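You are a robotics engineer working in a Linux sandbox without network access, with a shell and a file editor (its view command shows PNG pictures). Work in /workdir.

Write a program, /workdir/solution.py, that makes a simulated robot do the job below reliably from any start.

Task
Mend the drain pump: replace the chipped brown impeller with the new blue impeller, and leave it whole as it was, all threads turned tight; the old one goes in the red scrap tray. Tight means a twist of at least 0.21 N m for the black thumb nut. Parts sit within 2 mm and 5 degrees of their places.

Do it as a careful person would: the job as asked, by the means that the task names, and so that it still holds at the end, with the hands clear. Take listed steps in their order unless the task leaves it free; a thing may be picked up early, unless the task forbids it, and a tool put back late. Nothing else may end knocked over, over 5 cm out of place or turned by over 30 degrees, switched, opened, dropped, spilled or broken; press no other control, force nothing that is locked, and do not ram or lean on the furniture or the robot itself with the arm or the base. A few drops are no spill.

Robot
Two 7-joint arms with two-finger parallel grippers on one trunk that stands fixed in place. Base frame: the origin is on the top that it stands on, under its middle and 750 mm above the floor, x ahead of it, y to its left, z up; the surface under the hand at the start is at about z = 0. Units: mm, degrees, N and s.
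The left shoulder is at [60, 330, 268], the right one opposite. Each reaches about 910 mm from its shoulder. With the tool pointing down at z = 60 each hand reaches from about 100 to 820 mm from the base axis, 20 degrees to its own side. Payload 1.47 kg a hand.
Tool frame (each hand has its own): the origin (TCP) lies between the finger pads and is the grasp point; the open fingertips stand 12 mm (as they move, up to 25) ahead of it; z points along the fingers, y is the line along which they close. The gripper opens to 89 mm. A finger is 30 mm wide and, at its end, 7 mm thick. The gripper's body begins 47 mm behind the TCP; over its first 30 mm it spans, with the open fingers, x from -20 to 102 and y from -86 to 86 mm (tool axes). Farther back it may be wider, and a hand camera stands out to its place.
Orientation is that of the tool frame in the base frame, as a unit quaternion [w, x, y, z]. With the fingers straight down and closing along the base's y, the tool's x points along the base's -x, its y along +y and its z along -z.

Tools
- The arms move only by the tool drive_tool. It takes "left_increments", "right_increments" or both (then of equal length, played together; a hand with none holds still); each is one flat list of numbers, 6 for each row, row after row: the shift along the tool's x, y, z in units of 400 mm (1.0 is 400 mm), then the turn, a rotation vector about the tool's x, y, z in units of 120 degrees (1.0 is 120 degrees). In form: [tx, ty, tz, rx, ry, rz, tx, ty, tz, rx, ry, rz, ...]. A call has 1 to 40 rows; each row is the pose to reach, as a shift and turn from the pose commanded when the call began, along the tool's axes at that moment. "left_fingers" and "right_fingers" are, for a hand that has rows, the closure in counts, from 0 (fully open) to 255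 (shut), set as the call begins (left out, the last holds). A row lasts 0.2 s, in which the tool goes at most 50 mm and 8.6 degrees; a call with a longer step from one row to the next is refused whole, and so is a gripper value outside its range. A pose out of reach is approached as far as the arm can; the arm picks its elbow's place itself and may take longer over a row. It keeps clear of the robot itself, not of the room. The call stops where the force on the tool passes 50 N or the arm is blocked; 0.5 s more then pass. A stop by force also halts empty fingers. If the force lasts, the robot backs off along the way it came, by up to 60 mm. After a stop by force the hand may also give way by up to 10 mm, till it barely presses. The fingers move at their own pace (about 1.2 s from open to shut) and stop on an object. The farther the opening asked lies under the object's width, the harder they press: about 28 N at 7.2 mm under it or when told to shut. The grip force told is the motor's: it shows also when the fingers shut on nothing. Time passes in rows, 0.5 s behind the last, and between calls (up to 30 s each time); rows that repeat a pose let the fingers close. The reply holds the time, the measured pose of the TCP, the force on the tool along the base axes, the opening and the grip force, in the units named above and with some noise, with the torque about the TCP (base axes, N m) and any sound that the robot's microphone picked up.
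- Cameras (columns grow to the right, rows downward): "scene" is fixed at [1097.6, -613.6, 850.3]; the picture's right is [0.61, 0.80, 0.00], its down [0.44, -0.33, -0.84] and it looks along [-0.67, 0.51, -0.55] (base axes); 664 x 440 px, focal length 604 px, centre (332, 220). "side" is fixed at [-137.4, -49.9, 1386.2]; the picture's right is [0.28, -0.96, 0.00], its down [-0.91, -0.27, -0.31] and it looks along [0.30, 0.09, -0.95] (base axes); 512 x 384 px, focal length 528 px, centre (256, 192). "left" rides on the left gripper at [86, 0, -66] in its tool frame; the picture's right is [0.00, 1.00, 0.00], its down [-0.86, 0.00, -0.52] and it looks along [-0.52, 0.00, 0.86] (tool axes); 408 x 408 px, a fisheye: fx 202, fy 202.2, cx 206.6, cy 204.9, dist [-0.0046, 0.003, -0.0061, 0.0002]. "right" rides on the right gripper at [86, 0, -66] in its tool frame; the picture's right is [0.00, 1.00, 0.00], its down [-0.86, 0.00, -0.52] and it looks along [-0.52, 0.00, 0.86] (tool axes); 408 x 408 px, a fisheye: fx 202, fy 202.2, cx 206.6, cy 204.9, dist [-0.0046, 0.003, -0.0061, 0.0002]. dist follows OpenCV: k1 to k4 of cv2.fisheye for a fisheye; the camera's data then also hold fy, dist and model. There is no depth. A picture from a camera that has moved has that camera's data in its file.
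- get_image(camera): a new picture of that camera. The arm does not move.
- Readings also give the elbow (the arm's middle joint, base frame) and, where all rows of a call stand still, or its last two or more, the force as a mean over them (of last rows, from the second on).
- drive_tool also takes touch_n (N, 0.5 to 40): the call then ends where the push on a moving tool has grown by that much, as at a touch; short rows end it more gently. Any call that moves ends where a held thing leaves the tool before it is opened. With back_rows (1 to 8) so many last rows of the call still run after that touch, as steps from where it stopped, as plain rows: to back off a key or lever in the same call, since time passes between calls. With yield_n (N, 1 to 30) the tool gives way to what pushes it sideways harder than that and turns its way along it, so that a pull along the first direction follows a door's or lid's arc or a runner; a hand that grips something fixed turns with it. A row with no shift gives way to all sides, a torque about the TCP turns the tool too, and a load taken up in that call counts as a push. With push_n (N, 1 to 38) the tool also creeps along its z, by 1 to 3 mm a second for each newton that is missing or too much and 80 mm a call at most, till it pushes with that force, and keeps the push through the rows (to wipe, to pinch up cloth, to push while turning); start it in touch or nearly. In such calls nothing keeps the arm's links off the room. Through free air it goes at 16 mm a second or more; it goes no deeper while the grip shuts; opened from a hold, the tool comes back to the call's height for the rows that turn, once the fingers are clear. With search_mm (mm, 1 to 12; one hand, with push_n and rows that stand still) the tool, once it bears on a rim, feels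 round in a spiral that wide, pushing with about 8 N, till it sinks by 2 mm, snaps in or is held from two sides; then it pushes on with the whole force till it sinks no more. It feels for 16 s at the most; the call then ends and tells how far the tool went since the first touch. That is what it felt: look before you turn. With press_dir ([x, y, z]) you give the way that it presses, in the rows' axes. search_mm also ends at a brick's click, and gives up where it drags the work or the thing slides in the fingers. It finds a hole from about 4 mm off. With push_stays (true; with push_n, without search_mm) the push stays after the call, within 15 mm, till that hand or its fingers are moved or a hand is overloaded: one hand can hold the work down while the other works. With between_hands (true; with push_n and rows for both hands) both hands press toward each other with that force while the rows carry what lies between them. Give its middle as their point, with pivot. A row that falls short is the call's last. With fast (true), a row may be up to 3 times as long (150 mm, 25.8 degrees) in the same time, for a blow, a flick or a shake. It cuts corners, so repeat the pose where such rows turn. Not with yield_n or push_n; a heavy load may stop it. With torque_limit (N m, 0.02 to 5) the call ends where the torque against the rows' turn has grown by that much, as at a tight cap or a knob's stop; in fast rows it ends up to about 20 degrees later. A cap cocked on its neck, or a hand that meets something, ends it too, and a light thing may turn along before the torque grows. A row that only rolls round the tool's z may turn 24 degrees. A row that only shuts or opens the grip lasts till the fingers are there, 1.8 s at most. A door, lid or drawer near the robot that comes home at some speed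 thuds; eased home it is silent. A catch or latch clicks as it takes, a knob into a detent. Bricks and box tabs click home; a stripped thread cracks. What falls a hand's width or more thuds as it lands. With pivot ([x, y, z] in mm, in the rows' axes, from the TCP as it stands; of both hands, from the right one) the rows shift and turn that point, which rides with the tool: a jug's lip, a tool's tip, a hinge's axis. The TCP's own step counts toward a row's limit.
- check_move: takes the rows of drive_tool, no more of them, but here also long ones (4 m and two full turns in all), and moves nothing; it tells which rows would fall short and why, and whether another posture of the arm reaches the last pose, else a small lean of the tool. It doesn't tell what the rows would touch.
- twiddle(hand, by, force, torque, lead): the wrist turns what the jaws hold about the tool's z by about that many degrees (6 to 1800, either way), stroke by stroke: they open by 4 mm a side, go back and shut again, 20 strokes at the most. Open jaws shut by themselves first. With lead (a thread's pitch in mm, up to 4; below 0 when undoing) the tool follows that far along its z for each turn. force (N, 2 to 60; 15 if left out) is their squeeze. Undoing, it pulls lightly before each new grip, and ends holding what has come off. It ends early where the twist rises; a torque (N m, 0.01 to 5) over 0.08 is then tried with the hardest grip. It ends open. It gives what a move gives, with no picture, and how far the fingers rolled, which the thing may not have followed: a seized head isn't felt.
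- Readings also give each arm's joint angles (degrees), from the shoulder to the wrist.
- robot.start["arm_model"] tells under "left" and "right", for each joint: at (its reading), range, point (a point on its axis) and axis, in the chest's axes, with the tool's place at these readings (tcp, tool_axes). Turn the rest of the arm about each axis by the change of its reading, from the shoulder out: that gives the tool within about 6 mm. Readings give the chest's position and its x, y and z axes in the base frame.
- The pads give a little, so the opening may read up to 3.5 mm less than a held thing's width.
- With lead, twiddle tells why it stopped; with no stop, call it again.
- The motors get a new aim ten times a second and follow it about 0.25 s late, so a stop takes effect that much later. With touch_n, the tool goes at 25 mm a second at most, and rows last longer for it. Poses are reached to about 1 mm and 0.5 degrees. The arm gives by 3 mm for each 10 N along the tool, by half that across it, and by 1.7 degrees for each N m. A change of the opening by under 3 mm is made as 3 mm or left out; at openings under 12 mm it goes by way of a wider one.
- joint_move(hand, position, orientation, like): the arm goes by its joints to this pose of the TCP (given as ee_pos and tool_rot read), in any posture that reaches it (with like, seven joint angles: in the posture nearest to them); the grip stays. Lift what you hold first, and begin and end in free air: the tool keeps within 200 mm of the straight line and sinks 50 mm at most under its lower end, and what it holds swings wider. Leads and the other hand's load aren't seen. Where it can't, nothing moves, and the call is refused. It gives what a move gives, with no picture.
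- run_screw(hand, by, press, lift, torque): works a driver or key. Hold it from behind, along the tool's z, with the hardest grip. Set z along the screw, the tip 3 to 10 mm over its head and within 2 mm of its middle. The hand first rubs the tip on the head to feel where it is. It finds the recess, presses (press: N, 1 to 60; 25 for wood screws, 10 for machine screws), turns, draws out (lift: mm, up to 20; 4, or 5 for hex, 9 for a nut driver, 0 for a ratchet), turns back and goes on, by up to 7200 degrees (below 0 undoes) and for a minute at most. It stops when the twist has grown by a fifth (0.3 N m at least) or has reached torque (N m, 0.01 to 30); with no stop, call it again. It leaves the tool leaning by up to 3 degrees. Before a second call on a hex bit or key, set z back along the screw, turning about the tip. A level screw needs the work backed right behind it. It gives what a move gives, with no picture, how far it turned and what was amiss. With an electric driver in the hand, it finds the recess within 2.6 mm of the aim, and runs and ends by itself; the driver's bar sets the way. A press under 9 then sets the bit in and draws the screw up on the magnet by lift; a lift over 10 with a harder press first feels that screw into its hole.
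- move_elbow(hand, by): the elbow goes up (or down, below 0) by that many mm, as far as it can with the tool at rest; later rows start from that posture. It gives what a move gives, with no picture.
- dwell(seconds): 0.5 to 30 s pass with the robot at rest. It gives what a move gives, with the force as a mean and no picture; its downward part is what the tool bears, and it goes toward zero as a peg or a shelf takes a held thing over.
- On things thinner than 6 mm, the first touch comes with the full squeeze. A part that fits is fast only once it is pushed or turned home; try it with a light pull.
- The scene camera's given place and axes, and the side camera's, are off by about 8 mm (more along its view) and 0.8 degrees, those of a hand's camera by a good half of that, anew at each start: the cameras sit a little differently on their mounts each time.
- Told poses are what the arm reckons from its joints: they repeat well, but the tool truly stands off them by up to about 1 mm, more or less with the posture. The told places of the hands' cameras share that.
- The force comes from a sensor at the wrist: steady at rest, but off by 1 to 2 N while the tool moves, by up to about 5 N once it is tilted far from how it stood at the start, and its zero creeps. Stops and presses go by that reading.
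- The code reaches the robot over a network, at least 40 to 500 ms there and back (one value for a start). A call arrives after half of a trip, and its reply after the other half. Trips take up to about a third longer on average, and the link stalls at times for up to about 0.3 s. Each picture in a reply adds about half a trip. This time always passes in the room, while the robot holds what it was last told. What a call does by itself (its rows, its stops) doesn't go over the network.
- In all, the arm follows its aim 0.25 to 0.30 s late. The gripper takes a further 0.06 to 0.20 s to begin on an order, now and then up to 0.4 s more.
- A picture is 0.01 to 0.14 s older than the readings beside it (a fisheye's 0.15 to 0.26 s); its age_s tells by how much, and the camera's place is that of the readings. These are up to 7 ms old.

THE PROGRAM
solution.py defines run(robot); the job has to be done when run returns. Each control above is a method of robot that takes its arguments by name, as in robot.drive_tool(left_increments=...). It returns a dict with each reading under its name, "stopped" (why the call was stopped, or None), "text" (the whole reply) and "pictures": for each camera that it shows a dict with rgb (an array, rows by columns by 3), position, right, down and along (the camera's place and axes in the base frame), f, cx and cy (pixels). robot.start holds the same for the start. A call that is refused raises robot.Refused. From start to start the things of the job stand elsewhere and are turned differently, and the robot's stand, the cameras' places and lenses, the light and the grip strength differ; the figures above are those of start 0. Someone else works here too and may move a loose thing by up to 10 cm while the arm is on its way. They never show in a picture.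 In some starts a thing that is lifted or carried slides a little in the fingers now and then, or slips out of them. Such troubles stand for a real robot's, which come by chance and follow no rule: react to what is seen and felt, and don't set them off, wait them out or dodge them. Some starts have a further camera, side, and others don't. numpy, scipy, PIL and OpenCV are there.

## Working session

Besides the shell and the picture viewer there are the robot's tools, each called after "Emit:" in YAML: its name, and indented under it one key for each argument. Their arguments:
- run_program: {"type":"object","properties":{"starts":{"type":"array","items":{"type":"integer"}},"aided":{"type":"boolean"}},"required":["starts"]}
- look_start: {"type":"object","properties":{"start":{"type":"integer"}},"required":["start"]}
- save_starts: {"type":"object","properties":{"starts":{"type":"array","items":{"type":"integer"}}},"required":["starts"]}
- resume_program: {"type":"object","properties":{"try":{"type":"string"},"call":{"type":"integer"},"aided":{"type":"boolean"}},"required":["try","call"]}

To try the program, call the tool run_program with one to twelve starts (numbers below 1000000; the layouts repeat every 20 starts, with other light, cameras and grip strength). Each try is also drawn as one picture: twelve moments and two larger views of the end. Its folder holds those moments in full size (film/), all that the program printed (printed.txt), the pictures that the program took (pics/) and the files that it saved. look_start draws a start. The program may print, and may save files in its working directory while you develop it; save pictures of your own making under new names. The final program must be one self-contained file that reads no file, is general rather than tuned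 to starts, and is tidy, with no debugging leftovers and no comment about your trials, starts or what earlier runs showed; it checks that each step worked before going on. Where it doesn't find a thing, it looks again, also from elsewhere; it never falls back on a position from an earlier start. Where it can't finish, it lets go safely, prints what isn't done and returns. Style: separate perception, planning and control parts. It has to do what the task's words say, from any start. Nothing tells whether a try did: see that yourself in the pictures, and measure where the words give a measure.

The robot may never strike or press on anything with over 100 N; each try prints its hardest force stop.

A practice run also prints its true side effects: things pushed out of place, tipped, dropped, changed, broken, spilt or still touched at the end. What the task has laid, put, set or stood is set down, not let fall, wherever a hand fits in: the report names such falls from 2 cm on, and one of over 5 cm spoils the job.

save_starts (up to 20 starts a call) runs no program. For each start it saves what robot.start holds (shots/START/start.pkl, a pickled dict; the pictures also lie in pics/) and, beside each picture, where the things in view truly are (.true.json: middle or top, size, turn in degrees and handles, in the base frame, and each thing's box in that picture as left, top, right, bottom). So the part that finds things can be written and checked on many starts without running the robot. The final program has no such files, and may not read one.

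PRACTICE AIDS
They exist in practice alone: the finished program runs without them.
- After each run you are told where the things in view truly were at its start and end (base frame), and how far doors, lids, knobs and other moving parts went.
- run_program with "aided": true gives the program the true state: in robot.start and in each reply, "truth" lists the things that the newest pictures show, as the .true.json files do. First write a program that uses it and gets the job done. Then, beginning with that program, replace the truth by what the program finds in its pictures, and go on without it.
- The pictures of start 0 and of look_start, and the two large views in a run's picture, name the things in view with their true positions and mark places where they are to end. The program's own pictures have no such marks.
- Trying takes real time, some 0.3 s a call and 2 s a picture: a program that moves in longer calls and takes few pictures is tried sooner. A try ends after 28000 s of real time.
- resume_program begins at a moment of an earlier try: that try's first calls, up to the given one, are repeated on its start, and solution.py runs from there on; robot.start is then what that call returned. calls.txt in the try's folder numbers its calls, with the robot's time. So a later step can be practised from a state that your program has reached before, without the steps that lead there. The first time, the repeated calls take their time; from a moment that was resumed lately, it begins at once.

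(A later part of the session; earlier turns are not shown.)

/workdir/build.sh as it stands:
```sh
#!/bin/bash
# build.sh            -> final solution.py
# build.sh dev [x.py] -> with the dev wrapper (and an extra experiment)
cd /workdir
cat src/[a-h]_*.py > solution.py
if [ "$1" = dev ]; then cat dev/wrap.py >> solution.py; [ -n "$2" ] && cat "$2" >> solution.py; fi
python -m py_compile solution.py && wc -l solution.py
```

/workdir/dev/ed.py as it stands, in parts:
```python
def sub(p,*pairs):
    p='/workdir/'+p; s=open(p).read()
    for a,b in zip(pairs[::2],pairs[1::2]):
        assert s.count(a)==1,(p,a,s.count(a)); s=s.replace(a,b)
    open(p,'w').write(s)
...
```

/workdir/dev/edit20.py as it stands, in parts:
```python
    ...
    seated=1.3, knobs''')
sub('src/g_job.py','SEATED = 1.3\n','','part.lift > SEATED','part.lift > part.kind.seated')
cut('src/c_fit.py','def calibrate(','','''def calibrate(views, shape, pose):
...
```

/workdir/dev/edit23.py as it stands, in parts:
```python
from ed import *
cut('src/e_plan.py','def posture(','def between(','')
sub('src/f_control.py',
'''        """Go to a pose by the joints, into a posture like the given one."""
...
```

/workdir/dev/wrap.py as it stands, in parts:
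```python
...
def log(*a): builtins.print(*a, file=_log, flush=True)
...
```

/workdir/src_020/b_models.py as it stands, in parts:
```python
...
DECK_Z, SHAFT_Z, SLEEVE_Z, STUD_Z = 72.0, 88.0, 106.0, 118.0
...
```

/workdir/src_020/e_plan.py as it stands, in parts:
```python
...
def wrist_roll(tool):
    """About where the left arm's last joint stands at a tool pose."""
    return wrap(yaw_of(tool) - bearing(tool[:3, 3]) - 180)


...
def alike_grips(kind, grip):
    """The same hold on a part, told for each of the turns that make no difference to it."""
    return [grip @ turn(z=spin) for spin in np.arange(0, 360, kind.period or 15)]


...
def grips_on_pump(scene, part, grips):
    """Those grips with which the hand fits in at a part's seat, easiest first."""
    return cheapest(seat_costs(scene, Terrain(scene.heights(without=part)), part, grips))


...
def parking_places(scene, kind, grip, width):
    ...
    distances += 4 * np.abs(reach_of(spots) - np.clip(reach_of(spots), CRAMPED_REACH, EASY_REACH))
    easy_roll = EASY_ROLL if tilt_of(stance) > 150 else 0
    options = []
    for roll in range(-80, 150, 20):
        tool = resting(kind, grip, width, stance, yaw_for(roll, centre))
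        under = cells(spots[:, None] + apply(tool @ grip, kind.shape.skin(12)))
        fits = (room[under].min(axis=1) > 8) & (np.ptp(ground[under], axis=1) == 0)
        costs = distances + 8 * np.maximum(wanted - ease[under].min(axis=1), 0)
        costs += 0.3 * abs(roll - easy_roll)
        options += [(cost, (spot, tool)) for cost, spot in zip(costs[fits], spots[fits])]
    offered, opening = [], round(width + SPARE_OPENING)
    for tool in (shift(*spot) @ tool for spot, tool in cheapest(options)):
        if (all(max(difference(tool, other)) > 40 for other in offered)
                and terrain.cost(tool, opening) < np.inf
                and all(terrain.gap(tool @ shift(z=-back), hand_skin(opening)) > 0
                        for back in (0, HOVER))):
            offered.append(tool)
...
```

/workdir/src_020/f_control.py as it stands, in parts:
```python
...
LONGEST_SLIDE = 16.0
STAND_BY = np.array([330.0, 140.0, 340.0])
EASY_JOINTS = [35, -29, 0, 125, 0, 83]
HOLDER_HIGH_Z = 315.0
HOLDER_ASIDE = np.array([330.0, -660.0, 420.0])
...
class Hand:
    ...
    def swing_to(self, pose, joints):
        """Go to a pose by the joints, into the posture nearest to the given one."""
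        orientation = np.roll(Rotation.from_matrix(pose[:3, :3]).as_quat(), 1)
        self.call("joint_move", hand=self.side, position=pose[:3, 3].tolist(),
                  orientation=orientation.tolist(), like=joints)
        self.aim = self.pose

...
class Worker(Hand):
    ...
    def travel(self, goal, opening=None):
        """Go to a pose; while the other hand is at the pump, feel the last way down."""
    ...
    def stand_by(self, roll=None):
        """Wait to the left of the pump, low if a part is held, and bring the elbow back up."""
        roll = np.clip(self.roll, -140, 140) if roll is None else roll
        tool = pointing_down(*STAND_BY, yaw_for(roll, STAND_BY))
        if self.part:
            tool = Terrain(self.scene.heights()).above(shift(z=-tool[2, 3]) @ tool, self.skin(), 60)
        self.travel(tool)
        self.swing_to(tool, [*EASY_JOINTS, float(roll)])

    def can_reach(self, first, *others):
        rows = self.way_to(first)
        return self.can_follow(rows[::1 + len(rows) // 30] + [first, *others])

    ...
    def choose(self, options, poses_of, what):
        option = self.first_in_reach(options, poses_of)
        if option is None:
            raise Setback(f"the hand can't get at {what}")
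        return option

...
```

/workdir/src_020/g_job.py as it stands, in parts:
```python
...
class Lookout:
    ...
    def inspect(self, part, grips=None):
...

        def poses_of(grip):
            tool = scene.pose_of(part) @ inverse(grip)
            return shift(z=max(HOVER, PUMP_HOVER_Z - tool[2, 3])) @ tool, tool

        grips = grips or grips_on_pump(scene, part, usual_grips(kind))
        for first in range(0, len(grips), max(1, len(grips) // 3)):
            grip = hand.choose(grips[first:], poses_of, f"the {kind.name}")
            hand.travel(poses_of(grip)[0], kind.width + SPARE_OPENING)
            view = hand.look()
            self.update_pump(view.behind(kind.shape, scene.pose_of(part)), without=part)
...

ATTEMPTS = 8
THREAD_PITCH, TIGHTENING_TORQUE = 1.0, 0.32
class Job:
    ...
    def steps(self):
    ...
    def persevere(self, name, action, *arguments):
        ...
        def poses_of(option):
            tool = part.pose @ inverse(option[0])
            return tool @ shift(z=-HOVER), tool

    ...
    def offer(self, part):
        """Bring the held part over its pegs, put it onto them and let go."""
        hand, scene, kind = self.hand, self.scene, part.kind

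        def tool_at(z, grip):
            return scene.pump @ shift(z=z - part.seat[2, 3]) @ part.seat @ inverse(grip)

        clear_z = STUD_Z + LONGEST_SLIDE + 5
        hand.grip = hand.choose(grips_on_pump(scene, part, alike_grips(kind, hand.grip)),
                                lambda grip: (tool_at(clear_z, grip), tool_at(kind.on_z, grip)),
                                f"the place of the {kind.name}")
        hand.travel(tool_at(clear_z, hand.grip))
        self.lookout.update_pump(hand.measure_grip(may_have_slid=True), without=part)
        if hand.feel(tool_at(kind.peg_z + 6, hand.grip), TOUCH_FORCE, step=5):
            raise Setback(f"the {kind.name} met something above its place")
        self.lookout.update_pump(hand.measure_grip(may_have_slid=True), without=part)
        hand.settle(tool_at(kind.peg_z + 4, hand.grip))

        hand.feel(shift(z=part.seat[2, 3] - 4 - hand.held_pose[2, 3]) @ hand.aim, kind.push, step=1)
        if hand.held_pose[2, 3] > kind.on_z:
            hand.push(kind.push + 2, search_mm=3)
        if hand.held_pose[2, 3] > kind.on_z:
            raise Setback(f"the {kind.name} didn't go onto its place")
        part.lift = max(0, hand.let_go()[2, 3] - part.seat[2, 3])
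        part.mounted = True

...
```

```bash
cd /workdir/dev; cat > edit25.py <<'E'
from ed import *
sub('src/f_control.py',
'EASY_JOINTS = [35, -29, 0, 125, 0, 83]\n',
'STAND_BY_JOINTS, CARRYING_JOINTS = [35, -29, 0, 125, 0, 83], [35, -18, 0, 153, 0, 45]\n',
'''        roll = np.clip(self.roll, -140, 140) if roll is None else roll
''','''        roll = float(np.clip(self.roll, -140, 140) if roll is None else roll)
''',
'''        self.swing_to(tool, [*EASY_JOINTS, float(roll)])
''','''        self.swing_to(tool, [*(CARRYING_JOINTS if self.part else STAND_BY_JOINTS), roll])
''')
sub('src/e_plan.py','costs += 0.3 * abs(roll - easy_roll)','costs += 0.7 * abs(roll - easy_roll)')
sub('src/g_job.py',
'''        clear_z = STUD_Z + LONGEST_SLIDE + 5
        hand.grip = hand.choose(grips_on_pump(scene, part, alike_grips(kind, hand.grip)),
                                lambda grip: (tool_at(clear_z, grip), tool_at(kind.on_z, grip)),
                                f"the place of the {kind.name}")
        hand.travel(tool_at(clear_z, hand.grip))
''','''        def poses_of(grip):
            return tool_at(STUD_Z + LONGEST_SLIDE + 5, grip), tool_at(kind.on_z, grip)

        grips = grips_on_pump(scene, part, alike_grips(kind, hand.grip))
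        if grips and not hand.can_reach(*poses_of(grips[0])):
            hand.stand_by(wrist_roll(poses_of(grips[0])[0]))
        hand.grip = hand.choose(grips, poses_of, f"the place of the {kind.name}")
        hand.travel(poses_of(hand.grip)[0])
''',
'ATTEMPTS = 8','ATTEMPTS = 10')
E
python3 edit25.py; cd ..; ./build.sh; python3 dev/names.py; cd dev; python3 t25.py | cut -c1-170; cd ..; for r in 020_start88 020_start83; do grep -n '!!' runs/$r/log.txt; done;  grep -h "joint R0" runs/020*/log.txt | grep -v "like=\[115" | sed 's/.*position=\(\[[^]]*\]\) like=\[\([0-9]*\).* y\([-0-9.]*\) .* J /\1 \2 \3 J /'
```

```text
2193 solution.py
undefined {}
unused []
unknown attrs []
long []
017_start0 | thumb n12 [210 105   8] r270 g66 1.5s | thumb n12 [300 125   8] r315 g66 1.9s | cover n12 [380 -25   0] r477 g60 0.6s | blue 12 holds 18 tray 25
017_start13 | thumb n12 [349 -48   0] r475 g36 3.4s | thumb n12 [189 -48   0] r398 g15 1.2s | cover n12 [319  62   8] r372 g60 0.5s | blue 4 holds 18 tray 29
017_start15 | thumb n12 [210 -18   0] r379 g22 1.2s | thumb n12 [360 102   8] r377 g66 1.1s | cover n12 [190 122   0] r245 g63 1.5s | blue 12 holds 18 tray 27
017_start16 | thumb n12 [177 -85   0] r431 g33 2.0s | thumb n12 [277  -5   8] r399 g66 1.0s | cover n12 [ 327 -135    0] r536 g63 0.6s | blue 12 holds 18 tray 20
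017_start18 | thumb n12 [306  51   8] r371 g60 2.8s | thumb n12 [206  41   8] r323 g66 1.2s | cover n12 [ 176 -149    0] r492 g66 0.5s | blue 12 holds 18 tray 21
017_start19 | thumb n12 [318 -79   0] r483 g30 0.9s | thumb n12 [318  11   8] r410 g66 0.8s | cover n12 [ 158 -149    0] r488 g60 0.5s | blue 12 holds 18 tray 26
018_start44 | thumb n12 [ 274 -123    0] r501 g30 1.3s | thumb n12 [ 184 -113    0] r460 g54 1.9s | cover n12 [294  17   8] r391 g48 0.7s | blue 12 holds 18 tray 29
018_start3 | thumb n12 [338 -90   0] r503 g41 1.8s | thumb n12 [308 -20   8] r428 g66 2.4s | cover n12 [ 208 -150    0] r501 g63 1.0s | blue 9 holds 18 tray 28
018_start54 | thumb n12 [314 -11   8] r425 g51 1.7s | thumb n12 [344  69   8] r385 g66 1.3s | cover n12 [ 204 -141    0] r492 g60 1.8s | blue 9 holds 18 tray 28
018_start57 | thumb n12 [209 -85   0] r440 g51 1.3s | thumb n12 [ 179 -165    0] r508 g66 1.8s | cover n12 [319  45   8] r384 g63 1.7s | blue 12 holds 18 tray 32
017_start8 | thumb n12 [251 109   8] r292 g66 0.8s | thumb n12 [171  99   8] r256 g66 0.9s | cover n12 [301 -31   0] r434 g63 0.9s | blue 12 holds 18 tray 16
017_start9 | thumb n12 [407 -50   0] r514 g33 2.6s | thumb n12 [367  40   8] r421 g66 1.6s | cover n12 [227 -90   0] r451 g66 1.8s | blue 12 holds 18 tray 25
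018_start41 | thumb n12 [317  29   8] r395 g66 3.2s | thumb n12 [177 -51   0] r398 g53 1.6s | cover n12 [317 -91   0] r493 g63 0.6s | blue 9 holds 18 tray 27
018_start42 | thumb n12 [368 -48   0] r487 g31 1.0s | thumb n12 [188 -18   0] r371 g39 1.2s | cover n12 [298 132   8] r309 g63 0.7s | blue 9 holds 18 tray 21
018_start45 | thumb n12 [206  -6   0] r366 g53 2.8s | thumb n12 [356  74   8] r391 g66 1.8s | cover n12 [356 -46   0] r478 g60 0.7s | blue 12 holds 18 tray 24
018_start46 | thumb n12 [223 -98   0] r458 g30 1.1s | thumb n12 [243   2   8] r375 g66 1.3s | cover n12 [ 333 -128    0] r533 g60 0.5s | blue 12 holds 18 tray 23
018_start47 | thumb n12 [249  75   8] r317 g66 2.4s | thumb n12 [169  95   8] r259 g66 1.0s | cover n12 [ 309 -145    0] r536 g63 1.7s | blue 9 holds 18 tray 21
018_start50 | thumb n12 [335 -89   0] r500 g33 1.0s | thumb n12 [305  91   8] r341 g66 2.0s | cover n12 [ 215 -149    0] r503 g66 0.6s | blue 12 holds 18 tray 26
018_start51 | thumb n12 [326 -62   0] r473 g30 1.1s | thumb n12 [196 -72   0] r424 g50 1.1s | cover n12 [356  88   8] r382 g60 0.6s | blue 9 holds 18 tray 23
018_start52 | thumb n12 [ 133 -142    0] r477 g54 1.0s | thumb n12 [163  98   0] r254 g69 1.0s | cover n12 [313  28   8] r394 g66 0.5s | blue 9 holds 18 tray 27
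204:!! #155 Trying to put the brown impeller in the scrap tray: the brown impeller slipped out of the fingers.
508:!! #382 The pump is mended.
451:!! #343 The pump is mended.
[265.98, -234.44, 315.0] 100 145.2 J 78 -57 78  
[185.78, -222.5, 315.0] 100 139.0 J 57 -40 80  
[300.53, -100.12, 315.0] 100 173.7 J 123 -81 58  
[249.24, -284.32, 315.0] 100 144.8 J 70 -55 75  
[266.6, -235.28, 315.0] 100 144.9 J 78 -57 78  
[381.22, -197.13, 315.0] 100 167.8 J 122 -90 53  
[222.11, -319.67, 315.0] 100 130.2 J 53 -51 80  
[214.0, -115.04, 315.0] 100 170.7 J 96 -54 62  
[290.22, -113.15, 315.0] 100 169.9 J 114 -74 59  
[300.9, -101.06, 315.0] 100 173.7 J 123 -81 58  
```

```bash
cd /workdir; cat > dev/x_survey.py <<'E'
ATTEMPTS = 3
def main(job):
    for step in job.steps()[:3]:
        if not job.persevere(*step): return
    job.persevere("inspect", job.lookout.inspect, job.scene.nuts[0])
    job.persevere("tray", job.lookout.update_tray)
E
./build.sh dev dev/x_survey.py
```

```text
2267 solution.py
```

Emit:
run_program:
  starts: [90,97,100,101,102,103,104,105,106,107,108,109]
  aided: true

```text
start 90: the program ran to its end; ended at 113 s after 53 calls; force stops 0; side effects: none; picture: runs/021_start90/film.png
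truly, at the start (base frame, mm): pump motor middle [334.0, -239.0, 59.0], turned -103.0 degrees; new blue impeller middle [258.0, 16.0, 18.0], turned -13.0 degrees; pump cover middle [322.0, -233.0, 98.0], turned -103.0 degrees; black thumb nut middle [347.0, -182.0, 114.0], turned -103.0 degrees; black thumb nut middle [323.0, -290.0, 114.0], turned -103.0 degrees; chipped brown impeller middle [334.0, -239.0, 82.0], turned -103.0 degrees; scrap top [249.0, 243.0, 4.0], turned -96.0 degrees; drain pump leaflet middle [544.0, 58.0, 133.0], turned -84.0 degrees; bagged beige trousers middle [352.0, -573.0, 29.0], turned -103.0 degrees; open laundry bag middle [365.0, -577.0, 21.0]; folded sarong middle [353.0, -574.0, 9.0], turned -103.0 degrees; pump parts board middle [261.0, 49.0, 4.0], turned -86.0 degrees; perfume spray bottle middle [629.0, -307.0, 29.0], turned 173.0 degrees; paper slip middle [624.0, -470.0, 1.0], its own corners [[616.0, -428.0, 0.0], [588.0, -493.0, 0.0], [632.0, -512.0, 0.0], [660.0, -448.0, 0.0]], 100% lying open; perfume bottle trigger middle [662.0, -238.0, 29.0], turned to -0.0 degrees (shut 0.0, open 16.0)
truly, at the end (base frame, mm): pump motor middle [334.0, -239.0, 59.0], turned -103.0 degrees; new blue impeller middle [246.0, 78.0, 18.0], turned -15.0 degrees; pump cover middle [322.0, -233.0, 98.0], turned -103.0 degrees; black thumb nut middle [347.0, -182.0, 114.0], turned -103.0 degrees; black thumb nut middle [323.0, -290.0, 114.0], turned -103.0 degrees; chipped brown impeller middle [334.0, -239.0, 82.0], turned -103.0 degrees; scrap top [249.0, 243.0, 4.0], turned -96.0 degrees; red scrap tray middle [249.0, 243.0, 15.0], turned -96.0 degrees; pump parts board middle [261.0, 49.0, 4.0], turned -86.0 degrees; drain pump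 leaflet middle [544.0, 58.0, 133.0], turned -84.0 degrees; bagged beige trousers middle [352.0, -573.0, 29.0], turned -103.0 degrees; open laundry bag middle [365.0, -577.0, 21.0]; folded sarong middle [353.0, -574.0, 9.0], turned -103.0 degrees
truly, parts that move: perfume bottle trigger turns from 0 (shut) to 16 (open) degrees: -0 at the start, -0 to -0 on the way, -0 at the end

start 97: the program ran to its end; ended at 73 s after 40 calls; force stops 0; side effects: none; picture: runs/021_start97/film.png
truly, at the start (base frame, mm): pump motor middle [349.0, -165.0, 59.0], turned -56.0 degrees; new blue impeller middle [208.0, 70.0, 16.0], turned 162.0 degrees; pump cover middle [336.0, -170.0, 98.0], turned -56.0 degrees; black thumb nut middle [316.0, -117.0, 114.0], turned -56.0 degrees; black thumb nut middle [378.0, -208.0, 114.0], turned -56.0 degrees; scrap top [257.0, 232.0, 4.0], turned -90.0 degrees; drain pump leaflet middle [560.0, 50.0, 133.0], turned -90.0 degrees; pump parts board middle [307.0, 47.0, 4.0], turned -91.0 degrees; red scrap tray middle [257.0, 232.0, 15.0], turned -90.0 degrees
truly, at the end (base frame, mm): pump motor middle [349.0, -165.0, 59.0], turned -56.0 degrees; new blue impeller middle [208.0, 70.0, 16.0], turned 162.0 degrees; pump cover middle [336.0, -170.0, 98.0], turned -56.0 degrees; black thumb nut middle [316.0, -117.0, 114.0], turned -56.0 degrees; black thumb nut middle [378.0, -208.0, 114.0], turned -56.0 degrees; scrap top [257.0, 232.0, 4.0], turned -90.0 degrees; red scrap tray middle [257.0, 232.0, 15.0], turned -90.0 degrees; pump parts board middle [307.0, 47.0, 4.0], turned -91.0 degrees; drain pump leaflet middle [560.0, 50.0, 133.0], turned -90.0 degrees; bagged beige trousers middle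 [352.0, -573.0, 29.0], turned -103.0 degrees; open laundry bag middle [365.0, -577.0, 21.0]; folded sarong middle [353.0, -574.0, 9.0], turned -103.0 degrees
truly, parts that move: perfume bottle trigger turns from 0 (shut) to 16 (open) degrees: -0 at the start, -0 to -0 on the way, -0 at the end

start 100: the program ran to its end; ended at 84 s after 39 calls; force stops 0; side effects: none; picture: runs/021_start100/film.png
truly, at the start (base frame, mm): pump motor middle [260.0, -136.0, 59.0], turned -94.0 degrees; new blue impeller middle [274.0, 43.0, 18.0], turned 172.0 degrees; pump cover middle [246.0, -132.0, 98.0], turned -94.0 degrees; black thumb nut middle [263.0, -78.0, 114.0], turned -94.0 degrees; black thumb nut middle [256.0, -187.0, 114.0], turned -94.0 degrees; chipped brown impeller middle [260.0, -136.0, 82.0], turned -94.0 degrees; scrap top [259.0, 316.0, 4.0], turned -79.0 degrees; drain pump leaflet middle [560.0, 100.0, 133.0], turned -90.0 degrees; pump parts board middle [258.0, 82.0, 4.0], turned -78.0 degrees; bagged beige trousers middle [352.0, -523.0, 29.0], turned -103.0 degrees; open laundry bag middle [365.0, -527.0, 21.0]; perfume spray bottle middle [629.0, -257.0, 29.0], turned 173.0 degrees; folded sarong middle [353.0, -524.0, 9.0], turned -103.0 degrees; red scrap tray middle [259.0, 316.0, 15.0], turned -79.0 degrees; paper slip middle [624.0, -420.0, 1.0], its own corners [[616.0, -379.0, 0.0], [588.0, -443.0, 0.0], [632.0, -462.0, 0.0], [660.0, -398.0, 0.0]], 100% lying open
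truly, at the end (base frame, mm): pump motor middle [260.0, -136.0, 59.0], turned -94.0 degrees; new blue impeller middle [274.0, 43.0, 18.0], turned 172.0 degrees; pump cover middle [246.0, -132.0, 98.0], turned -94.0 degrees; black thumb nut middle [263.0, -78.0, 114.0], turned -94.0 degrees; black thumb nut middle [256.0, -187.0, 114.0], turned -94.0 degrees; scrap top [259.0, 316.0, 4.0], turned -79.0 degrees; red scrap tray middle [259.0, 316.0, 15.0], turned -79.0 degrees; pump parts board middle [258.0, 82.0, 4.0], turned -78.0 degrees; drain pump leaflet middle [560.0, 100.0, 133.0], turned -90.0 degrees; bagged beige trousers middle [352.0, -523.0, 29.0], turned -103.0 degrees; open laundry bag middle [365.0, -527.0, 21.0]; folded sarong middle [353.0, -524.0, 9.0], turned -103.0 degrees; small orange t-shirt middle [277.0, 621.0, -218.0], its own corners (two of the hem, then the upper outer ends) [[286.0, 603.0, -229.0], [292.0, 624.0, -249.0], [217.0, 640.0, -249.0], [382.0, 645.0, -243.0]], the middle of its top edge [281.0, 683.0, -249.0], 20% lying open
truly, parts that move: perfume bottle trigger turns from 0 (shut) to 16 (open) degrees: -0 at the start, -0 to -0 on the way, -0 at the end

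start 101: the program ran to its end; ended at 79 s after 38 calls; force stops 0; side effects: none; picture: runs/021_start101/film.png
truly, at the start (base frame, mm): pump motor middle [218.0, -201.0, 59.0], turned -35.0 degrees; new blue impeller middle [242.0, 74.0, 18.0], turned 22.0 degrees; pump cover middle [208.0, -210.0, 98.0], turned -35.0 degrees; black thumb nut middle [170.0, -168.0, 114.0], turned -35.0 degrees; black thumb nut middle [260.0, -230.0, 114.0], turned -35.0 degrees; chipped brown impeller middle [218.0, -201.0, 82.0], turned -35.0 degrees; scrap top [266.0, 269.0, 4.0], turned -86.0 degrees; drain pump leaflet middle [550.0, 90.0, 133.0], turned -90.0 degrees; bagged beige trousers middle [352.0, -573.0, 29.0], turned -103.0 degrees; open laundry bag middle [365.0, -577.0, 21.0]; folded sarong middle [353.0, -574.0, 9.0], turned -103.0 degrees; pump parts board middle [299.0, 49.0, 4.0], turned -80.0 degrees; perfume spray bottle middle [629.0, -307.0, 29.0], turned 173.0 degrees; paper slip middle [624.0, -470.0, 1.0], its own corners [[616.0, -428.0, 0.0], [588.0, -493.0, 0.0], [632.0, -512.0, 0.0], [660.0, -448.0, 0.0]], 100% lying open; red scrap tray middle [266.0, 269.0, 15.0], turned -86.0 degrees; perfume bottle trigger middle [662.0, -238.0, 29.0], turned to -0.0 degrees (shut 0.0, open 16.0)
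truly, at the end (base frame, mm): pump motor middle [218.0, -201.0, 59.0], turned -35.0 degrees; new blue impeller middle [242.0, 74.0, 18.0], turned 22.0 degrees; pump cover middle [208.0, -210.0, 98.0], turned -35.0 degrees; black thumb nut middle [170.0, -168.0, 114.0], turned -35.0 degrees; black thumb nut middle [260.0, -230.0, 114.0], turned -35.0 degrees; chipped brown impeller middle [218.0, -201.0, 82.0], turned -35.0 degrees; scrap top [266.0, 269.0, 4.0], turned -86.0 degrees; red scrap tray middle [266.0, 269.0, 15.0], turned -86.0 degrees; pump parts board middle [299.0, 49.0, 4.0], turned -80.0 degrees; drain pump leaflet middle [550.0, 90.0, 133.0], turned -90.0 degrees; bagged beige trousers middle [352.0, -573.0, 29.0], turned -103.0 degrees; open laundry bag middle [365.0, -577.0, 21.0]; folded sarong middle [353.0, -574.0, 9.0], turned -103.0 degrees; small orange t-shirt middle [277.0, 571.0, -218.0], its own corners (two of the hem, then the upper outer ends) [[286.0, 553.0, -229.0], [292.0, 574.0, -249.0], [217.0, 590.0, -249.0], [382.0, 595.0, -243.0]], the middle of its top edge [281.0, 633.0, -249.0], 20% lying open
truly, parts that move: perfume bottle trigger turns from 0 (shut) to 16 (open) degrees: -0 at the start, -0 to -0 on the way, -0 at the end

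start 102: the program ran to its end; ended at 89 s after 39 calls; force stops 0; side effects: none; picture: runs/021_start102/film.png
truly, at the start (base frame, mm): pump motor middle [288.0, -138.0, 59.0], turned -45.0 degrees; new blue impeller middle [334.0, 47.0, 18.0], turned -136.0 degrees; pump cover middle [276.0, -146.0, 98.0], turned -45.0 degrees; black thumb nut middle [247.0, -97.0, 114.0], turned -45.0 degrees; black thumb nut middle [325.0, -175.0, 114.0], turned -45.0 degrees; chipped brown impeller middle [288.0, -138.0, 82.0], turned -45.0 degrees; scrap top [256.0, 318.0, 4.0], turned -88.0 degrees; drain pump leaflet middle [546.0, 103.0, 133.0], turned -87.0 degrees; perfume spray bottle middle [629.0, -257.0, 29.0], turned 173.0 degrees; pump parts board middle [302.0, 93.0, 4.0], turned -100.0 degrees; bagged beige trousers middle [352.0, -523.0, 29.0], turned -103.0 degrees; open laundry bag middle [365.0, -527.0, 21.0]; folded sarong middle [353.0, -524.0, 9.0], turned -103.0 degrees; perfume bottle trigger middle [662.0, -188.0, 29.0], turned to -0.0 degrees (shut 0.0, open 16.0); paper slip middle [624.0, -420.0, 1.0], its own corners [[616.0, -379.0, 0.0], [588.0, -443.0, 0.0], [632.0, -462.0, 0.0], [660.0, -398.0, 0.0]], 100% lying open; red scrap tray middle [256.0, 318.0, 15.0], turned -88.0 degrees
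truly, at the end (base frame, mm): pump motor middle [288.0, -138.0, 59.0], turned -45.0 degrees; new blue impeller middle [334.0, 47.0, 18.0], turned -136.0 degrees; pump cover middle [276.0, -146.0, 98.0], turned -45.0 degrees; black thumb nut middle [247.0, -97.0, 114.0], turned -45.0 degrees; black thumb nut middle [325.0, -175.0, 114.0], turned -45.0 degrees; scrap top [256.0, 318.0, 4.0], turned -88.0 degrees; red scrap tray middle [256.0, 318.0, 15.0], turned -88.0 degrees; pump parts board middle [302.0, 93.0, 4.0], turned -100.0 degrees; drain pump leaflet middle [546.0, 103.0, 133.0], turned -87.0 degrees; bagged beige trousers middle [352.0, -523.0, 29.0], turned -103.0 degrees; open laundry bag middle [365.0, -527.0, 21.0]; folded sarong middle [353.0, -524.0, 9.0], turned -103.0 degrees; small orange t-shirt middle [277.0, 621.0, -218.0], its own corners (two of the hem, then the upper outer ends) [[286.0, 603.0, -229.0], [292.0, 624.0, -249.0], [217.0, 640.0, -249.0], [382.0, 645.0, -243.0]], the middle of its top edge [281.0, 683.0, -249.0], 20% lying open
truly, parts that move: perfume bottle trigger turns from 0 (shut) to 16 (open) degrees: -0 at the start, -0 to -0 on the way, -0 at the end

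start 103: the program ran to its end; ended at 72 s after 39 calls; force stops 0; side effects: none; picture: runs/021_start103/film.png
truly, at the start (base frame, mm): pump motor middle [328.0, -230.0, 59.0], turned -144.0 degrees; new blue impeller middle [250.0, 26.0, 18.0], turned 130.0 degrees; pump cover middle [323.0, -217.0, 98.0], turned -144.0 degrees; black thumb nut middle [375.0, -196.0, 114.0], turned -144.0 degrees; black thumb nut middle [286.0, -260.0, 114.0], turned -144.0 degrees; scrap top [262.0, 258.0, 4.0], turned -78.0 degrees; drain pump leaflet middle [564.0, 76.0, 133.0], turned -90.0 degrees; bagged beige trousers middle [352.0, -573.0, 29.0], turned -103.0 degrees; open laundry bag middle [365.0, -577.0, 21.0]; folded sarong middle [353.0, -574.0, 9.0], turned -103.0 degrees; paper slip middle [624.0, -470.0, 1.0], its own corners [[616.0, -429.0, 0.0], [588.0, -493.0, 0.0], [632.0, -512.0, 0.0], [660.0, -448.0, 0.0]], 100% lying open; perfume spray bottle middle [629.0, -307.0, 29.0], turned 173.0 degrees; folded sweater middle [811.0, -583.0, 129.0], turned -97.0 degrees; perfume bottle trigger middle [662.0, -238.0, 29.0], turned to -0.0 degrees (shut 0.0, open 16.0); folded shirt middle [820.0, -558.0, 101.0], turned -92.0 degrees; pump parts board middle [246.0, 22.0, 4.0], turned -82.0 degrees
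truly, at the end (base frame, mm): pump motor middle [328.0, -230.0, 59.0], turned -144.0 degrees; new blue impeller middle [250.0, 26.0, 18.0], turned 130.0 degrees; pump cover middle [323.0, -217.0, 98.0], turned -144.0 degrees; black thumb nut middle [375.0, -196.0, 114.0], turned -144.0 degrees; black thumb nut middle [286.0, -260.0, 114.0], turned -144.0 degrees; scrap top [262.0, 258.0, 4.0], turned -78.0 degrees; red scrap tray middle [262.0, 258.0, 15.0], turned -78.0 degrees; pump parts board middle [246.0, 22.0, 4.0], turned -82.0 degrees; drain pump leaflet middle [564.0, 76.0, 133.0], turned -90.0 degrees; bagged beige trousers middle [352.0, -573.0, 29.0], turned -103.0 degrees; open laundry bag middle [365.0, -577.0, 21.0]; folded sarong middle [353.0, -574.0, 9.0], turned -103.0 degrees; small orange t-shirt middle [277.0, 571.0, -218.0], its own corners (two of the hem, then the upper outer ends) [[286.0, 553.0, -229.0], [292.0, 574.0, -249.0], [217.0, 590.0, -249.0], [382.0, 595.0, -243.0]], the middle of its top edge [281.0, 633.0, -249.0], 20% lying open
truly, parts that move: perfume bottle trigger turns from 0 (shut) to 16 (open) degrees: -0 at the start, -0 to -0 on the way, -0 at the end

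start 104: the program ran to its end; ended at 72 s after 40 calls; force stops 0; side effects: none; picture: runs/021_start104/film.png
truly, at the start (base frame, mm): pump motor middle [225.0, -263.0, 59.0], turned -98.0 degrees; new blue impeller middle [189.0, -5.0, 18.0], turned 91.0 degrees; pump cover middle [212.0, -258.0, 98.0], turned -98.0 degrees; black thumb nut middle [233.0, -206.0, 114.0], turned -98.0 degrees; black thumb nut middle [218.0, -315.0, 114.0], turned -98.0 degrees; scrap top [261.0, 214.0, 4.0], turned -85.0 degrees; bagged beige trousers middle [352.0, -573.0, 29.0], turned -103.0 degrees; open laundry bag middle [365.0, -577.0, 21.0]; folded sarong middle [353.0, -574.0, 9.0], turned -103.0 degrees; pump parts board middle [279.0, 26.0, 4.0], turned -98.0 degrees; drain pump leaflet middle [552.0, 69.0, 133.0], turned -94.0 degrees; paper slip middle [624.0, -470.0, 1.0], its own corners [[616.0, -428.0, 0.0], [588.0, -493.0, 0.0], [632.0, -512.0, 0.0], [660.0, -448.0, 0.0]], 100% lying open; perfume spray bottle middle [629.0, -307.0, 29.0], turned 173.0 degrees
truly, at the end (base frame, mm): pump motor middle [225.0, -263.0, 59.0], turned -98.0 degrees; new blue impeller middle [189.0, -5.0, 18.0], turned 91.0 degrees; pump cover middle [212.0, -258.0, 98.0], turned -98.0 degrees; black thumb nut middle [233.0, -206.0, 114.0], turned -98.0 degrees; black thumb nut middle [218.0, -315.0, 114.0], turned -98.0 degrees; scrap top [261.0, 214.0, 4.0], turned -85.0 degrees; red scrap tray middle [261.0, 214.0, 15.0], turned -85.0 degrees; pump parts board middle [279.0, 26.0, 4.0], turned -98.0 degrees; drain pump leaflet middle [552.0, 69.0, 133.0], turned -94.0 degrees; bagged beige trousers middle [352.0, -573.0, 29.0], turned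 -103.0 degrees; open laundry bag middle [365.0, -577.0, 21.0]; folded sarong middle [353.0, -574.0, 9.0], turned -103.0 degrees
truly, parts that move: perfume bottle trigger turns from 0 (shut) to 16 (open) degrees: -0 at the start, -0 to -0 on the way, -0 at the end

start 105: the program ran to its end; ended at 73 s after 39 calls; force stops 0; side effects: none; picture: runs/021_start105/film.png
truly, at the start (base frame, mm): pump motor middle [246.0, -156.0, 59.0], turned -26.0 degrees; new blue impeller middle [292.0, 130.0, 18.0], turned -112.0 degrees; pump cover middle [238.0, -167.0, 98.0], turned -26.0 degrees; black thumb nut middle [194.0, -131.0, 114.0], turned -26.0 degrees; black thumb nut middle [293.0, -179.0, 114.0], turned -26.0 degrees; chipped brown impeller middle [246.0, -156.0, 82.0], turned -26.0 degrees; scrap top [317.0, 304.0, 4.0], turned -107.0 degrees; drain pump leaflet middle [597.0, 123.0, 133.0], turned -94.0 degrees; pump parts board middle [348.0, 104.0, 4.0], turned -85.0 degrees; bagged beige trousers middle [402.0, -523.0, 29.0], turned -103.0 degrees; open laundry bag middle [415.0, -527.0, 21.0]; folded sarong middle [403.0, -524.0, 9.0], turned -103.0 degrees; red scrap tray middle [317.0, 304.0, 15.0], turned -107.0 degrees; perfume spray bottle middle [679.0, -257.0, 29.0], turned 173.0 degrees
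truly, at the end (base frame, mm): pump motor middle [246.0, -156.0, 59.0], turned -26.0 degrees; new blue impeller middle [292.0, 130.0, 18.0], turned -112.0 degrees; pump cover middle [238.0, -167.0, 98.0], turned -26.0 degrees; black thumb nut middle [194.0, -131.0, 114.0], turned -26.0 degrees; black thumb nut middle [293.0, -179.0, 114.0], turned -26.0 degrees; scrap top [317.0, 304.0, 4.0], turned -107.0 degrees; red scrap tray middle [317.0, 304.0, 15.0], turned -107.0 degrees; pump parts board middle [348.0, 104.0, 4.0], turned -85.0 degrees; drain pump leaflet middle [597.0, 123.0, 133.0], turned -94.0 degrees; bagged beige trousers middle [402.0, -523.0, 29.0], turned -103.0 degrees; open laundry bag middle [415.0, -527.0, 21.0]; folded sarong middle [403.0, -524.0, 9.0], turned -103.0 degrees; small orange t-shirt middle [327.0, 621.0, -218.0], its own corners (two of the hem, then the upper outer ends) [[336.0, 603.0, -229.0], [342.0, 624.0, -249.0], [267.0, 640.0, -249.0], [432.0, 645.0, -243.0]], the middle of its top edge [331.0, 683.0, -249.0], 20% lying open
truly, parts that move: perfume bottle trigger turns from 0 (shut) to 16 (open) degrees: -0 at the start, -0 to -0 on the way, -0 at the end

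start 106: the program ran to its end; ended at 88 s after 40 calls; force stops 0; side effects: none; picture: runs/021_start106/film.png
truly, at the start (base frame, mm): pump motor middle [223.0, -248.0, 59.0], turned -73.0 degrees; new blue impeller middle [325.0, -33.0, 18.0], turned 151.0 degrees; pump cover middle [209.0, -249.0, 98.0], turned -73.0 degrees; black thumb nut middle [206.0, -193.0, 114.0], turned -73.0 degrees; black thumb nut middle [238.0, -298.0, 114.0], turned -73.0 degrees; chipped brown impeller middle [223.0, -248.0, 82.0], turned -73.0 degrees; scrap top [264.0, 251.0, 4.0], turned -91.0 degrees; drain pump leaflet middle [541.0, 107.0, 133.0], turned -93.0 degrees; pump parts board middle [301.0, 29.0, 4.0], turned -100.0 degrees; bagged beige trousers middle [352.0, -573.0, 29.0], turned -103.0 degrees; open laundry bag middle [365.0, -577.0, 21.0]; folded sarong middle [353.0, -574.0, 9.0], turned -103.0 degrees; red scrap tray middle [264.0, 251.0, 15.0], turned -91.0 degrees; perfume bottle trigger middle [662.0, -238.0, 29.0], turned to -0.0 degrees (shut 0.0, open 16.0)
truly, at the end (base frame, mm): pump motor middle [223.0, -248.0, 59.0], turned -73.0 degrees; new blue impeller middle [325.0, -33.0, 18.0], turned 151.0 degrees; pump cover middle [209.0, -249.0, 98.0], turned -73.0 degrees; black thumb nut middle [206.0, -193.0, 114.0], turned -73.0 degrees; black thumb nut middle [238.0, -298.0, 114.0], turned -73.0 degrees; chipped brown impeller middle [223.0, -248.0, 82.0], turned -73.0 degrees; scrap top [264.0, 251.0, 4.0], turned -91.0 degrees; red scrap tray middle [264.0, 251.0, 15.0], turned -91.0 degrees; pump parts board middle [301.0, 29.0, 4.0], turned -100.0 degrees; drain pump leaflet middle [541.0, 107.0, 133.0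], turned -93.0 degrees; bagged beige trousers middle [352.0, -573.0, 29.0], turned -103.0 degrees; open laundry bag middle [365.0, -577.0, 21.0]; folded sarong middle [353.0, -574.0, 9.0], turned -103.0 degrees; small orange t-shirt middle [277.0, 571.0, -218.0], its own corners (two of the hem, then the upper outer ends) [[286.0, 553.0, -229.0], [292.0, 574.0, -249.0], [217.0, 590.0, -249.0], [382.0, 595.0, -243.0]], the middle of its top edge [281.0, 633.0, -249.0], 20% lying open
truly, parts that move: perfume bottle trigger turns from 0 (shut) to 16 (open) degrees: -0 at the start, -0 to -0 on the way, -0 at the end

start 107: the program ran to its end; ended at 73 s after 39 calls; force stops 0; side effects: none; picture: runs/021_start107/film.png
truly, at the start (base frame, mm): pump motor middle [179.0, -165.0, 59.0], turned -89.0 degrees; new blue impeller middle [200.0, 4.0, 18.0], turned 159.0 degrees; pump cover middle [166.0, -163.0, 98.0], turned -89.0 degrees; black thumb nut middle [178.0, -107.0, 114.0], turned -89.0 degrees; black thumb nut middle [180.0, -217.0, 114.0], turned -89.0 degrees; scrap top [208.0, 242.0, 4.0], turned -95.0 degrees; drain pump leaflet middle [490.0, 93.0, 133.0], turned -88.0 degrees; bagged beige trousers middle [302.0, -573.0, 29.0], turned -103.0 degrees; open laundry bag middle [315.0, -577.0, 21.0]; perfume bottle trigger middle [612.0, -238.0, 29.0], turned to -0.0 degrees (shut 0.0, open 16.0); folded sarong middle [303.0, -574.0, 9.0], turned -103.0 degrees; pump parts board middle [212.0, 53.0, 4.0], turned -87.0 degrees; perfume spray bottle middle [579.0, -307.0, 29.0], turned 173.0 degrees; paper slip middle [574.0, -470.0, 1.0], its own corners [[566.0, -428.0, 0.0], [538.0, -493.0, 0.0], [582.0, -512.0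, 0.0], [610.0, -448.0, 0.0]], 100% lying open; folded t-shirt middle [813.0, 122.0, 93.0], turned -87.0 degrees; folded sweatshirt middle [824.0, 186.0, 138.0], turned -101.0 degrees
truly, at the end (base frame, mm): pump motor middle [179.0, -165.0, 59.0], turned -89.0 degrees; new blue impeller middle [200.0, 4.0, 18.0], turned 159.0 degrees; pump cover middle [166.0, -163.0, 98.0], turned -89.0 degrees; black thumb nut middle [178.0, -107.0, 114.0], turned -89.0 degrees; black thumb nut middle [180.0, -217.0, 114.0], turned -89.0 degrees; scrap top [208.0, 242.0, 4.0], turned -95.0 degrees; red scrap tray middle [208.0, 242.0, 15.0], turned -95.0 degrees; pump parts board middle [212.0, 53.0, 4.0], turned -87.0 degrees; drain pump leaflet middle [490.0, 93.0, 133.0], turned -88.0 degrees; bagged beige trousers middle [302.0, -573.0, 29.0], turned -103.0 degrees; open laundry bag middle [315.0, -577.0, 21.0]; folded sarong middle [303.0, -574.0, 9.0], turned -103.0 degrees
truly, parts that move: perfume bottle trigger turns from 0 (shut) to 16 (open) degrees: -0 at the start, -0 to -0 on the way, -0 at the end

start 108: the program ran to its end; ended at 71 s after 39 calls; force stops 0; side effects: none; picture: runs/021_start108/film.png
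truly, at the start (base frame, mm): pump motor middle [162.0, -151.0, 59.0], turned -141.0 degrees; new blue impeller middle [213.0, 33.0, 18.0], turned 53.0 degrees; pump cover middle [155.0, -139.0, 98.0], turned -141.0 degrees; black thumb nut middle [207.0, -115.0, 114.0], turned -141.0 degrees; black thumb nut middle [121.0, -184.0, 114.0], turned -141.0 degrees; chipped brown impeller middle [162.0, -151.0, 82.0], turned -141.0 degrees; scrap top [217.0, 294.0, 4.0], turned -87.0 degrees; drain pump leaflet middle [504.0, 97.0, 133.0], turned -88.0 degrees; perfume spray bottle middle [579.0, -257.0, 29.0], turned 173.0 degrees; bagged beige trousers middle [302.0, -523.0, 29.0], turned -103.0 degrees; open laundry bag middle [315.0, -527.0, 21.0]; folded sarong middle [303.0, -524.0, 9.0], turned -103.0 degrees; pump parts board middle [235.0, 107.0, 4.0], turned -87.0 degrees; perfume bottle trigger middle [612.0, -188.0, 29.0], turned to -0.0 degrees (shut 0.0, open 16.0)
truly, at the end (base frame, mm): pump motor middle [162.0, -151.0, 59.0], turned -141.0 degrees; new blue impeller middle [213.0, 33.0, 18.0], turned 53.0 degrees; pump cover middle [155.0, -139.0, 98.0], turned -141.0 degrees; black thumb nut middle [207.0, -115.0, 114.0], turned -141.0 degrees; black thumb nut middle [121.0, -184.0, 114.0], turned -141.0 degrees; scrap top [217.0, 294.0, 4.0], turned -87.0 degrees; red scrap tray middle [217.0, 294.0, 15.0], turned -87.0 degrees; pump parts board middle [235.0, 107.0, 4.0], turned -87.0 degrees; drain pump leaflet middle [504.0, 97.0, 133.0], turned -88.0 degrees; bagged beige trousers middle [302.0, -523.0, 29.0], turned -103.0 degrees; open laundry bag middle [315.0, -527.0, 21.0]; folded sarong middle [303.0, -524.0, 9.0], turned -103.0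 degrees
truly, parts that move: perfume bottle trigger turns from 0 (shut) to 16 (open) degrees: -0 at the start, -0 to -0 on the way, -0 at the end

start 109: the program ran to its end; ended at 78 s after 40 calls; force stops 0; side effects: none; picture: runs/021_start109/film.png
truly, at the start (base frame, mm): pump motor middle [337.0, -180.0, 59.0], turned -121.0 degrees; new blue impeller middle [293.0, 85.0, 18.0], turned -156.0 degrees; pump cover middle [327.0, -171.0, 98.0], turned -121.0 degrees; black thumb nut middle [366.0, -130.0, 114.0], turned -121.0 degrees; black thumb nut middle [310.0, -225.0, 114.0], turned -121.0 degrees; scrap top [298.0, 274.0, 4.0], turned -79.0 degrees; drain pump leaflet middle [609.0, 92.0, 133.0], turned -88.0 degrees; bagged beige trousers middle [402.0, -523.0, 29.0], turned -103.0 degrees; open laundry bag middle [415.0, -527.0, 21.0]; folded sarong middle [403.0, -524.0, 9.0], turned -103.0 degrees; pump parts board middle [335.0, 83.0, 4.0], turned -87.0 degrees; perfume spray bottle middle [679.0, -257.0, 29.0], turned 173.0 degrees
truly, at the end (base frame, mm): pump motor middle [337.0, -180.0, 59.0], turned -121.0 degrees; new blue impeller middle [293.0, 85.0, 18.0], turned -156.0 degrees; pump cover middle [327.0, -171.0, 98.0], turned -121.0 degrees; black thumb nut middle [366.0, -130.0, 114.0], turned -121.0 degrees; black thumb nut middle [310.0, -225.0, 114.0], turned -121.0 degrees; scrap top [298.0, 274.0, 4.0], turned -79.0 degrees; red scrap tray middle [298.0, 274.0, 15.0], turned -79.0 degrees; pump parts board middle [335.0, 83.0, 4.0], turned -87.0 degrees; drain pump leaflet middle [609.0, 92.0, 133.0], turned -88.0 degrees; bagged beige trousers middle [402.0, -523.0, 29.0], turned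 -103.0 degrees; open laundry bag middle [415.0, -527.0, 21.0]; folded sarong middle [403.0, -524.0, 9.0], turned -103.0 degrees
truly, parts that move: perfume bottle trigger turns from 0 (shut) to 16 (open) degrees: -0 at the start, -0 to -0 on the way, -0 at the end
```

```bash
cd /workdir; cat > dev/sv.sh <<'E'
for d in runs/$1_*; do echo "${d##*start} $(grep calibrate $d/log.txt | sed 's/.*\(\[[^]]*\] y[-0-9.]*\) t0.0ag \(.*\) mount \(\[.*\]\).*/\1 \2 \3/') | $(grep 'find_part' $d/log.txt | sed 's/.*impeller//' | tr '\n' ' ') | $(grep find_on_pegs $d/log.txt | tail -1| sed 's/.*nut//') | $(grep 'rectangle red' $d/log.txt | tail -1 | sed 's/.*red//') | $(grep find_leaflet $d/log.txt | tail -1 | sed 's/.*leaflet//' | cut -c1-26)"; grep '!!' $d/log.txt; done
E
bash dev/sv.sh 021 | cut -c1-330
```

```text
100 [259.8 -136.0 0.0] y-93.7 0.75 0.78 0.75 0.80 0.75 0.80 [3.7, -0.91, 8.5, 0.38, 0.27, 0.11] | [274.6 42.4 8.0] y82.1 t0.0ag 0.81 0.74 1.4s  |  -0.2ag 0.75 0.0s | [259.5 314.1 0.0] y101.4 t0.0ag 0.39 0.63 0.2s |  [462.2 99.1 0.0] y0.2 t0.
101 [217.5 -200.8 0.0] y-34.9 0.77 0.74 0.77 0.79 0.79 0.79 [-1.39, -3.13, -1.92, -0.25, 0.28, 0.09] | [242.1 74.2 8.0] y22.2 t0.0ag 0.80 0.75 1.4s  |  0.4ag 0.72 0.0s | [266.4 268.4 0.0] y94.2 t0.0ag 0.60 0.66 0.2s |  [452.8 89.1 0.0] y-0.4 t0
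102 [287.6 -137.8 0.0] y-45.0 0.73 0.75 0.72 0.76 0.76 0.79 [3.56, 0.75, 4.88, -0.5, -0.45, -0.32] | [333.9 47.3 8.0] y44.5 t0.0ag 0.77 0.73 1.7s  |  0.2ag 0.67 0.1s | [255.4 318.5 0.0] y92.2 t0.0ag 0.60 0.58 0.3s |  [450.0 97.5 0.0] y3.0 t0.
103 [328.5 -230.3 0.0] y-144.3 0.67 0.71 0.79 0.71 0.72 0.73 [-2.83, -2.73, -3.19, -0.27, -0.11, 0.22] | [250.2 25.4 8.0] y40.1 t0.0ag 0.80 0.73 1.4s  |  0.1ag 0.81 0.0s | [261.5 255.9 0.0] y101.6 t0.0ag 0.30 0.35 0.2s |  [468.2 75.5 0.0] y0.0 t0.
104 [225.7 -262.9 0.0] y-97.6 0.76 0.71 0.75 0.76 0.76 0.73 [-2.49, 0.32, 6.83, -0.02, -0.22, -0.13] | [189.3 -5.3 8.0] y91.4 t0.0ag 0.76 0.72 1.6s  |  -0.5ag 0.70 0.0s | [261.2 214.2 0.0] y95.1 t0.0ag 0.62 0.61 0.2s |  [455.7 76.1 0.0] y-4.1 t0
105 [246.6 -156.3 0.0] y-26.1 0.72 0.73 0.72 0.77 0.78 0.77 [-0.65, -3.7, 5.61, 0.33, 0.22, -0.18] | [291.7 130.5 8.0] y68.0 t0.0ag 0.79 0.72 1.6s  |  0.1ag 0.70 0.0s | [317.3 303.9 0.0] y73.1 t0.0ag 0.65 0.55 0.2s |  [500.9 127.8 0.0] y-3.5 t
106 [223.0 -248.4 0.0] y-73.3 0.75 0.75 0.77 0.75 0.75 0.71 [0.03, 3.18, -3.39, 0.12, -0.2, 0.25] | [325.1 -32.8 8.0] y60.4 t0.0ag 0.79 0.76 1.8s  |  0.8ag 0.63 0.0s | [262.5 248.3 0.0] y88.7 t0.0ag 0.32 0.41 0.2s |  [443.7 110.5 0.0] y-2.7 t
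107 [180.0 -165.1 0.0] y-89.0 0.66 0.60 0.68 0.62 0.67 0.68 [3.23, -1.44, -2.14, -0.27, 0.37, 0.4] | [201.0 4.0 8.0] y69.9 t0.0ag 0.78 0.70 1.5s  |  0.2ag 0.46 0.1s | [207.9 242.0 0.0] y84.6 t0.0ag 0.64 0.56 0.2s |  [392.7 89.2 0.0] y1.9 t0.
108 [161.4 -150.2 0.0] y-141.1 0.75 0.66 0.71 0.69 0.67 0.72 [-0.7, -0.46, 1.36, 0.0, -0.12, -0.16] | [212.5 34.3 8.0] y53.5 t0.0ag 0.72 0.70 1.8s  |  -0.2ag 0.77 0.1s | [215.7 292.7 0.0] y92.9 t0.0ag 0.46 0.75 0.2s |  [406.2 93.3 0.0] y2.4 t0.
109 [336.3 -180.5 0.0] y-121.0 0.74 0.72 0.79 0.74 0.74 0.76 [1.27, -2.17, 8.17, 0.15, -0.29, -0.03] | [293.4 85.0 8.0] y24.2 t0.0ag 0.83 0.76 1.5s  |  0.1ag 0.80 0.1s | [298.3 273.8 0.0] y100.6 t0.0ag 0.63 0.75 0.2s |  [511.1 86.7 0.0] y2.5 t0.
90 [334.5 -238.8 0.0] y-102.8 0.66 0.69 0.73 0.73 0.69 0.74 [1.88, -2.37, -12.44, -0.02, -0.19, 0.3] | None 0.0s [246.5 77.9 8.0] y75.2 t0.0ag 0.77 0.73 1.5s  |  -0.3ag 0.72 0.1s | [249.3 242.9 0.0] y84.0 t0.0ag 0.69 0.52 0.2s |  [447.7 47.9 0.0] y5.6 t0.
97 [348.4 -164.7 0.0] y-55.8 0.74 0.76 0.73 0.79 0.75 0.76 [-3.52, 2.13, -7.24, 0.07, 0.43, 0.4] | [210.6 70.3 7.0] y72.0 t18.0ag 0.77 0.76 1.5s  |  0.1ag 0.74 0.0s | [257.8 230.2 0.0] y89.9 t0.0ag 0.35 0.44 0.2s |  [463.1 50.1 0.0] y0.0 t0.
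```

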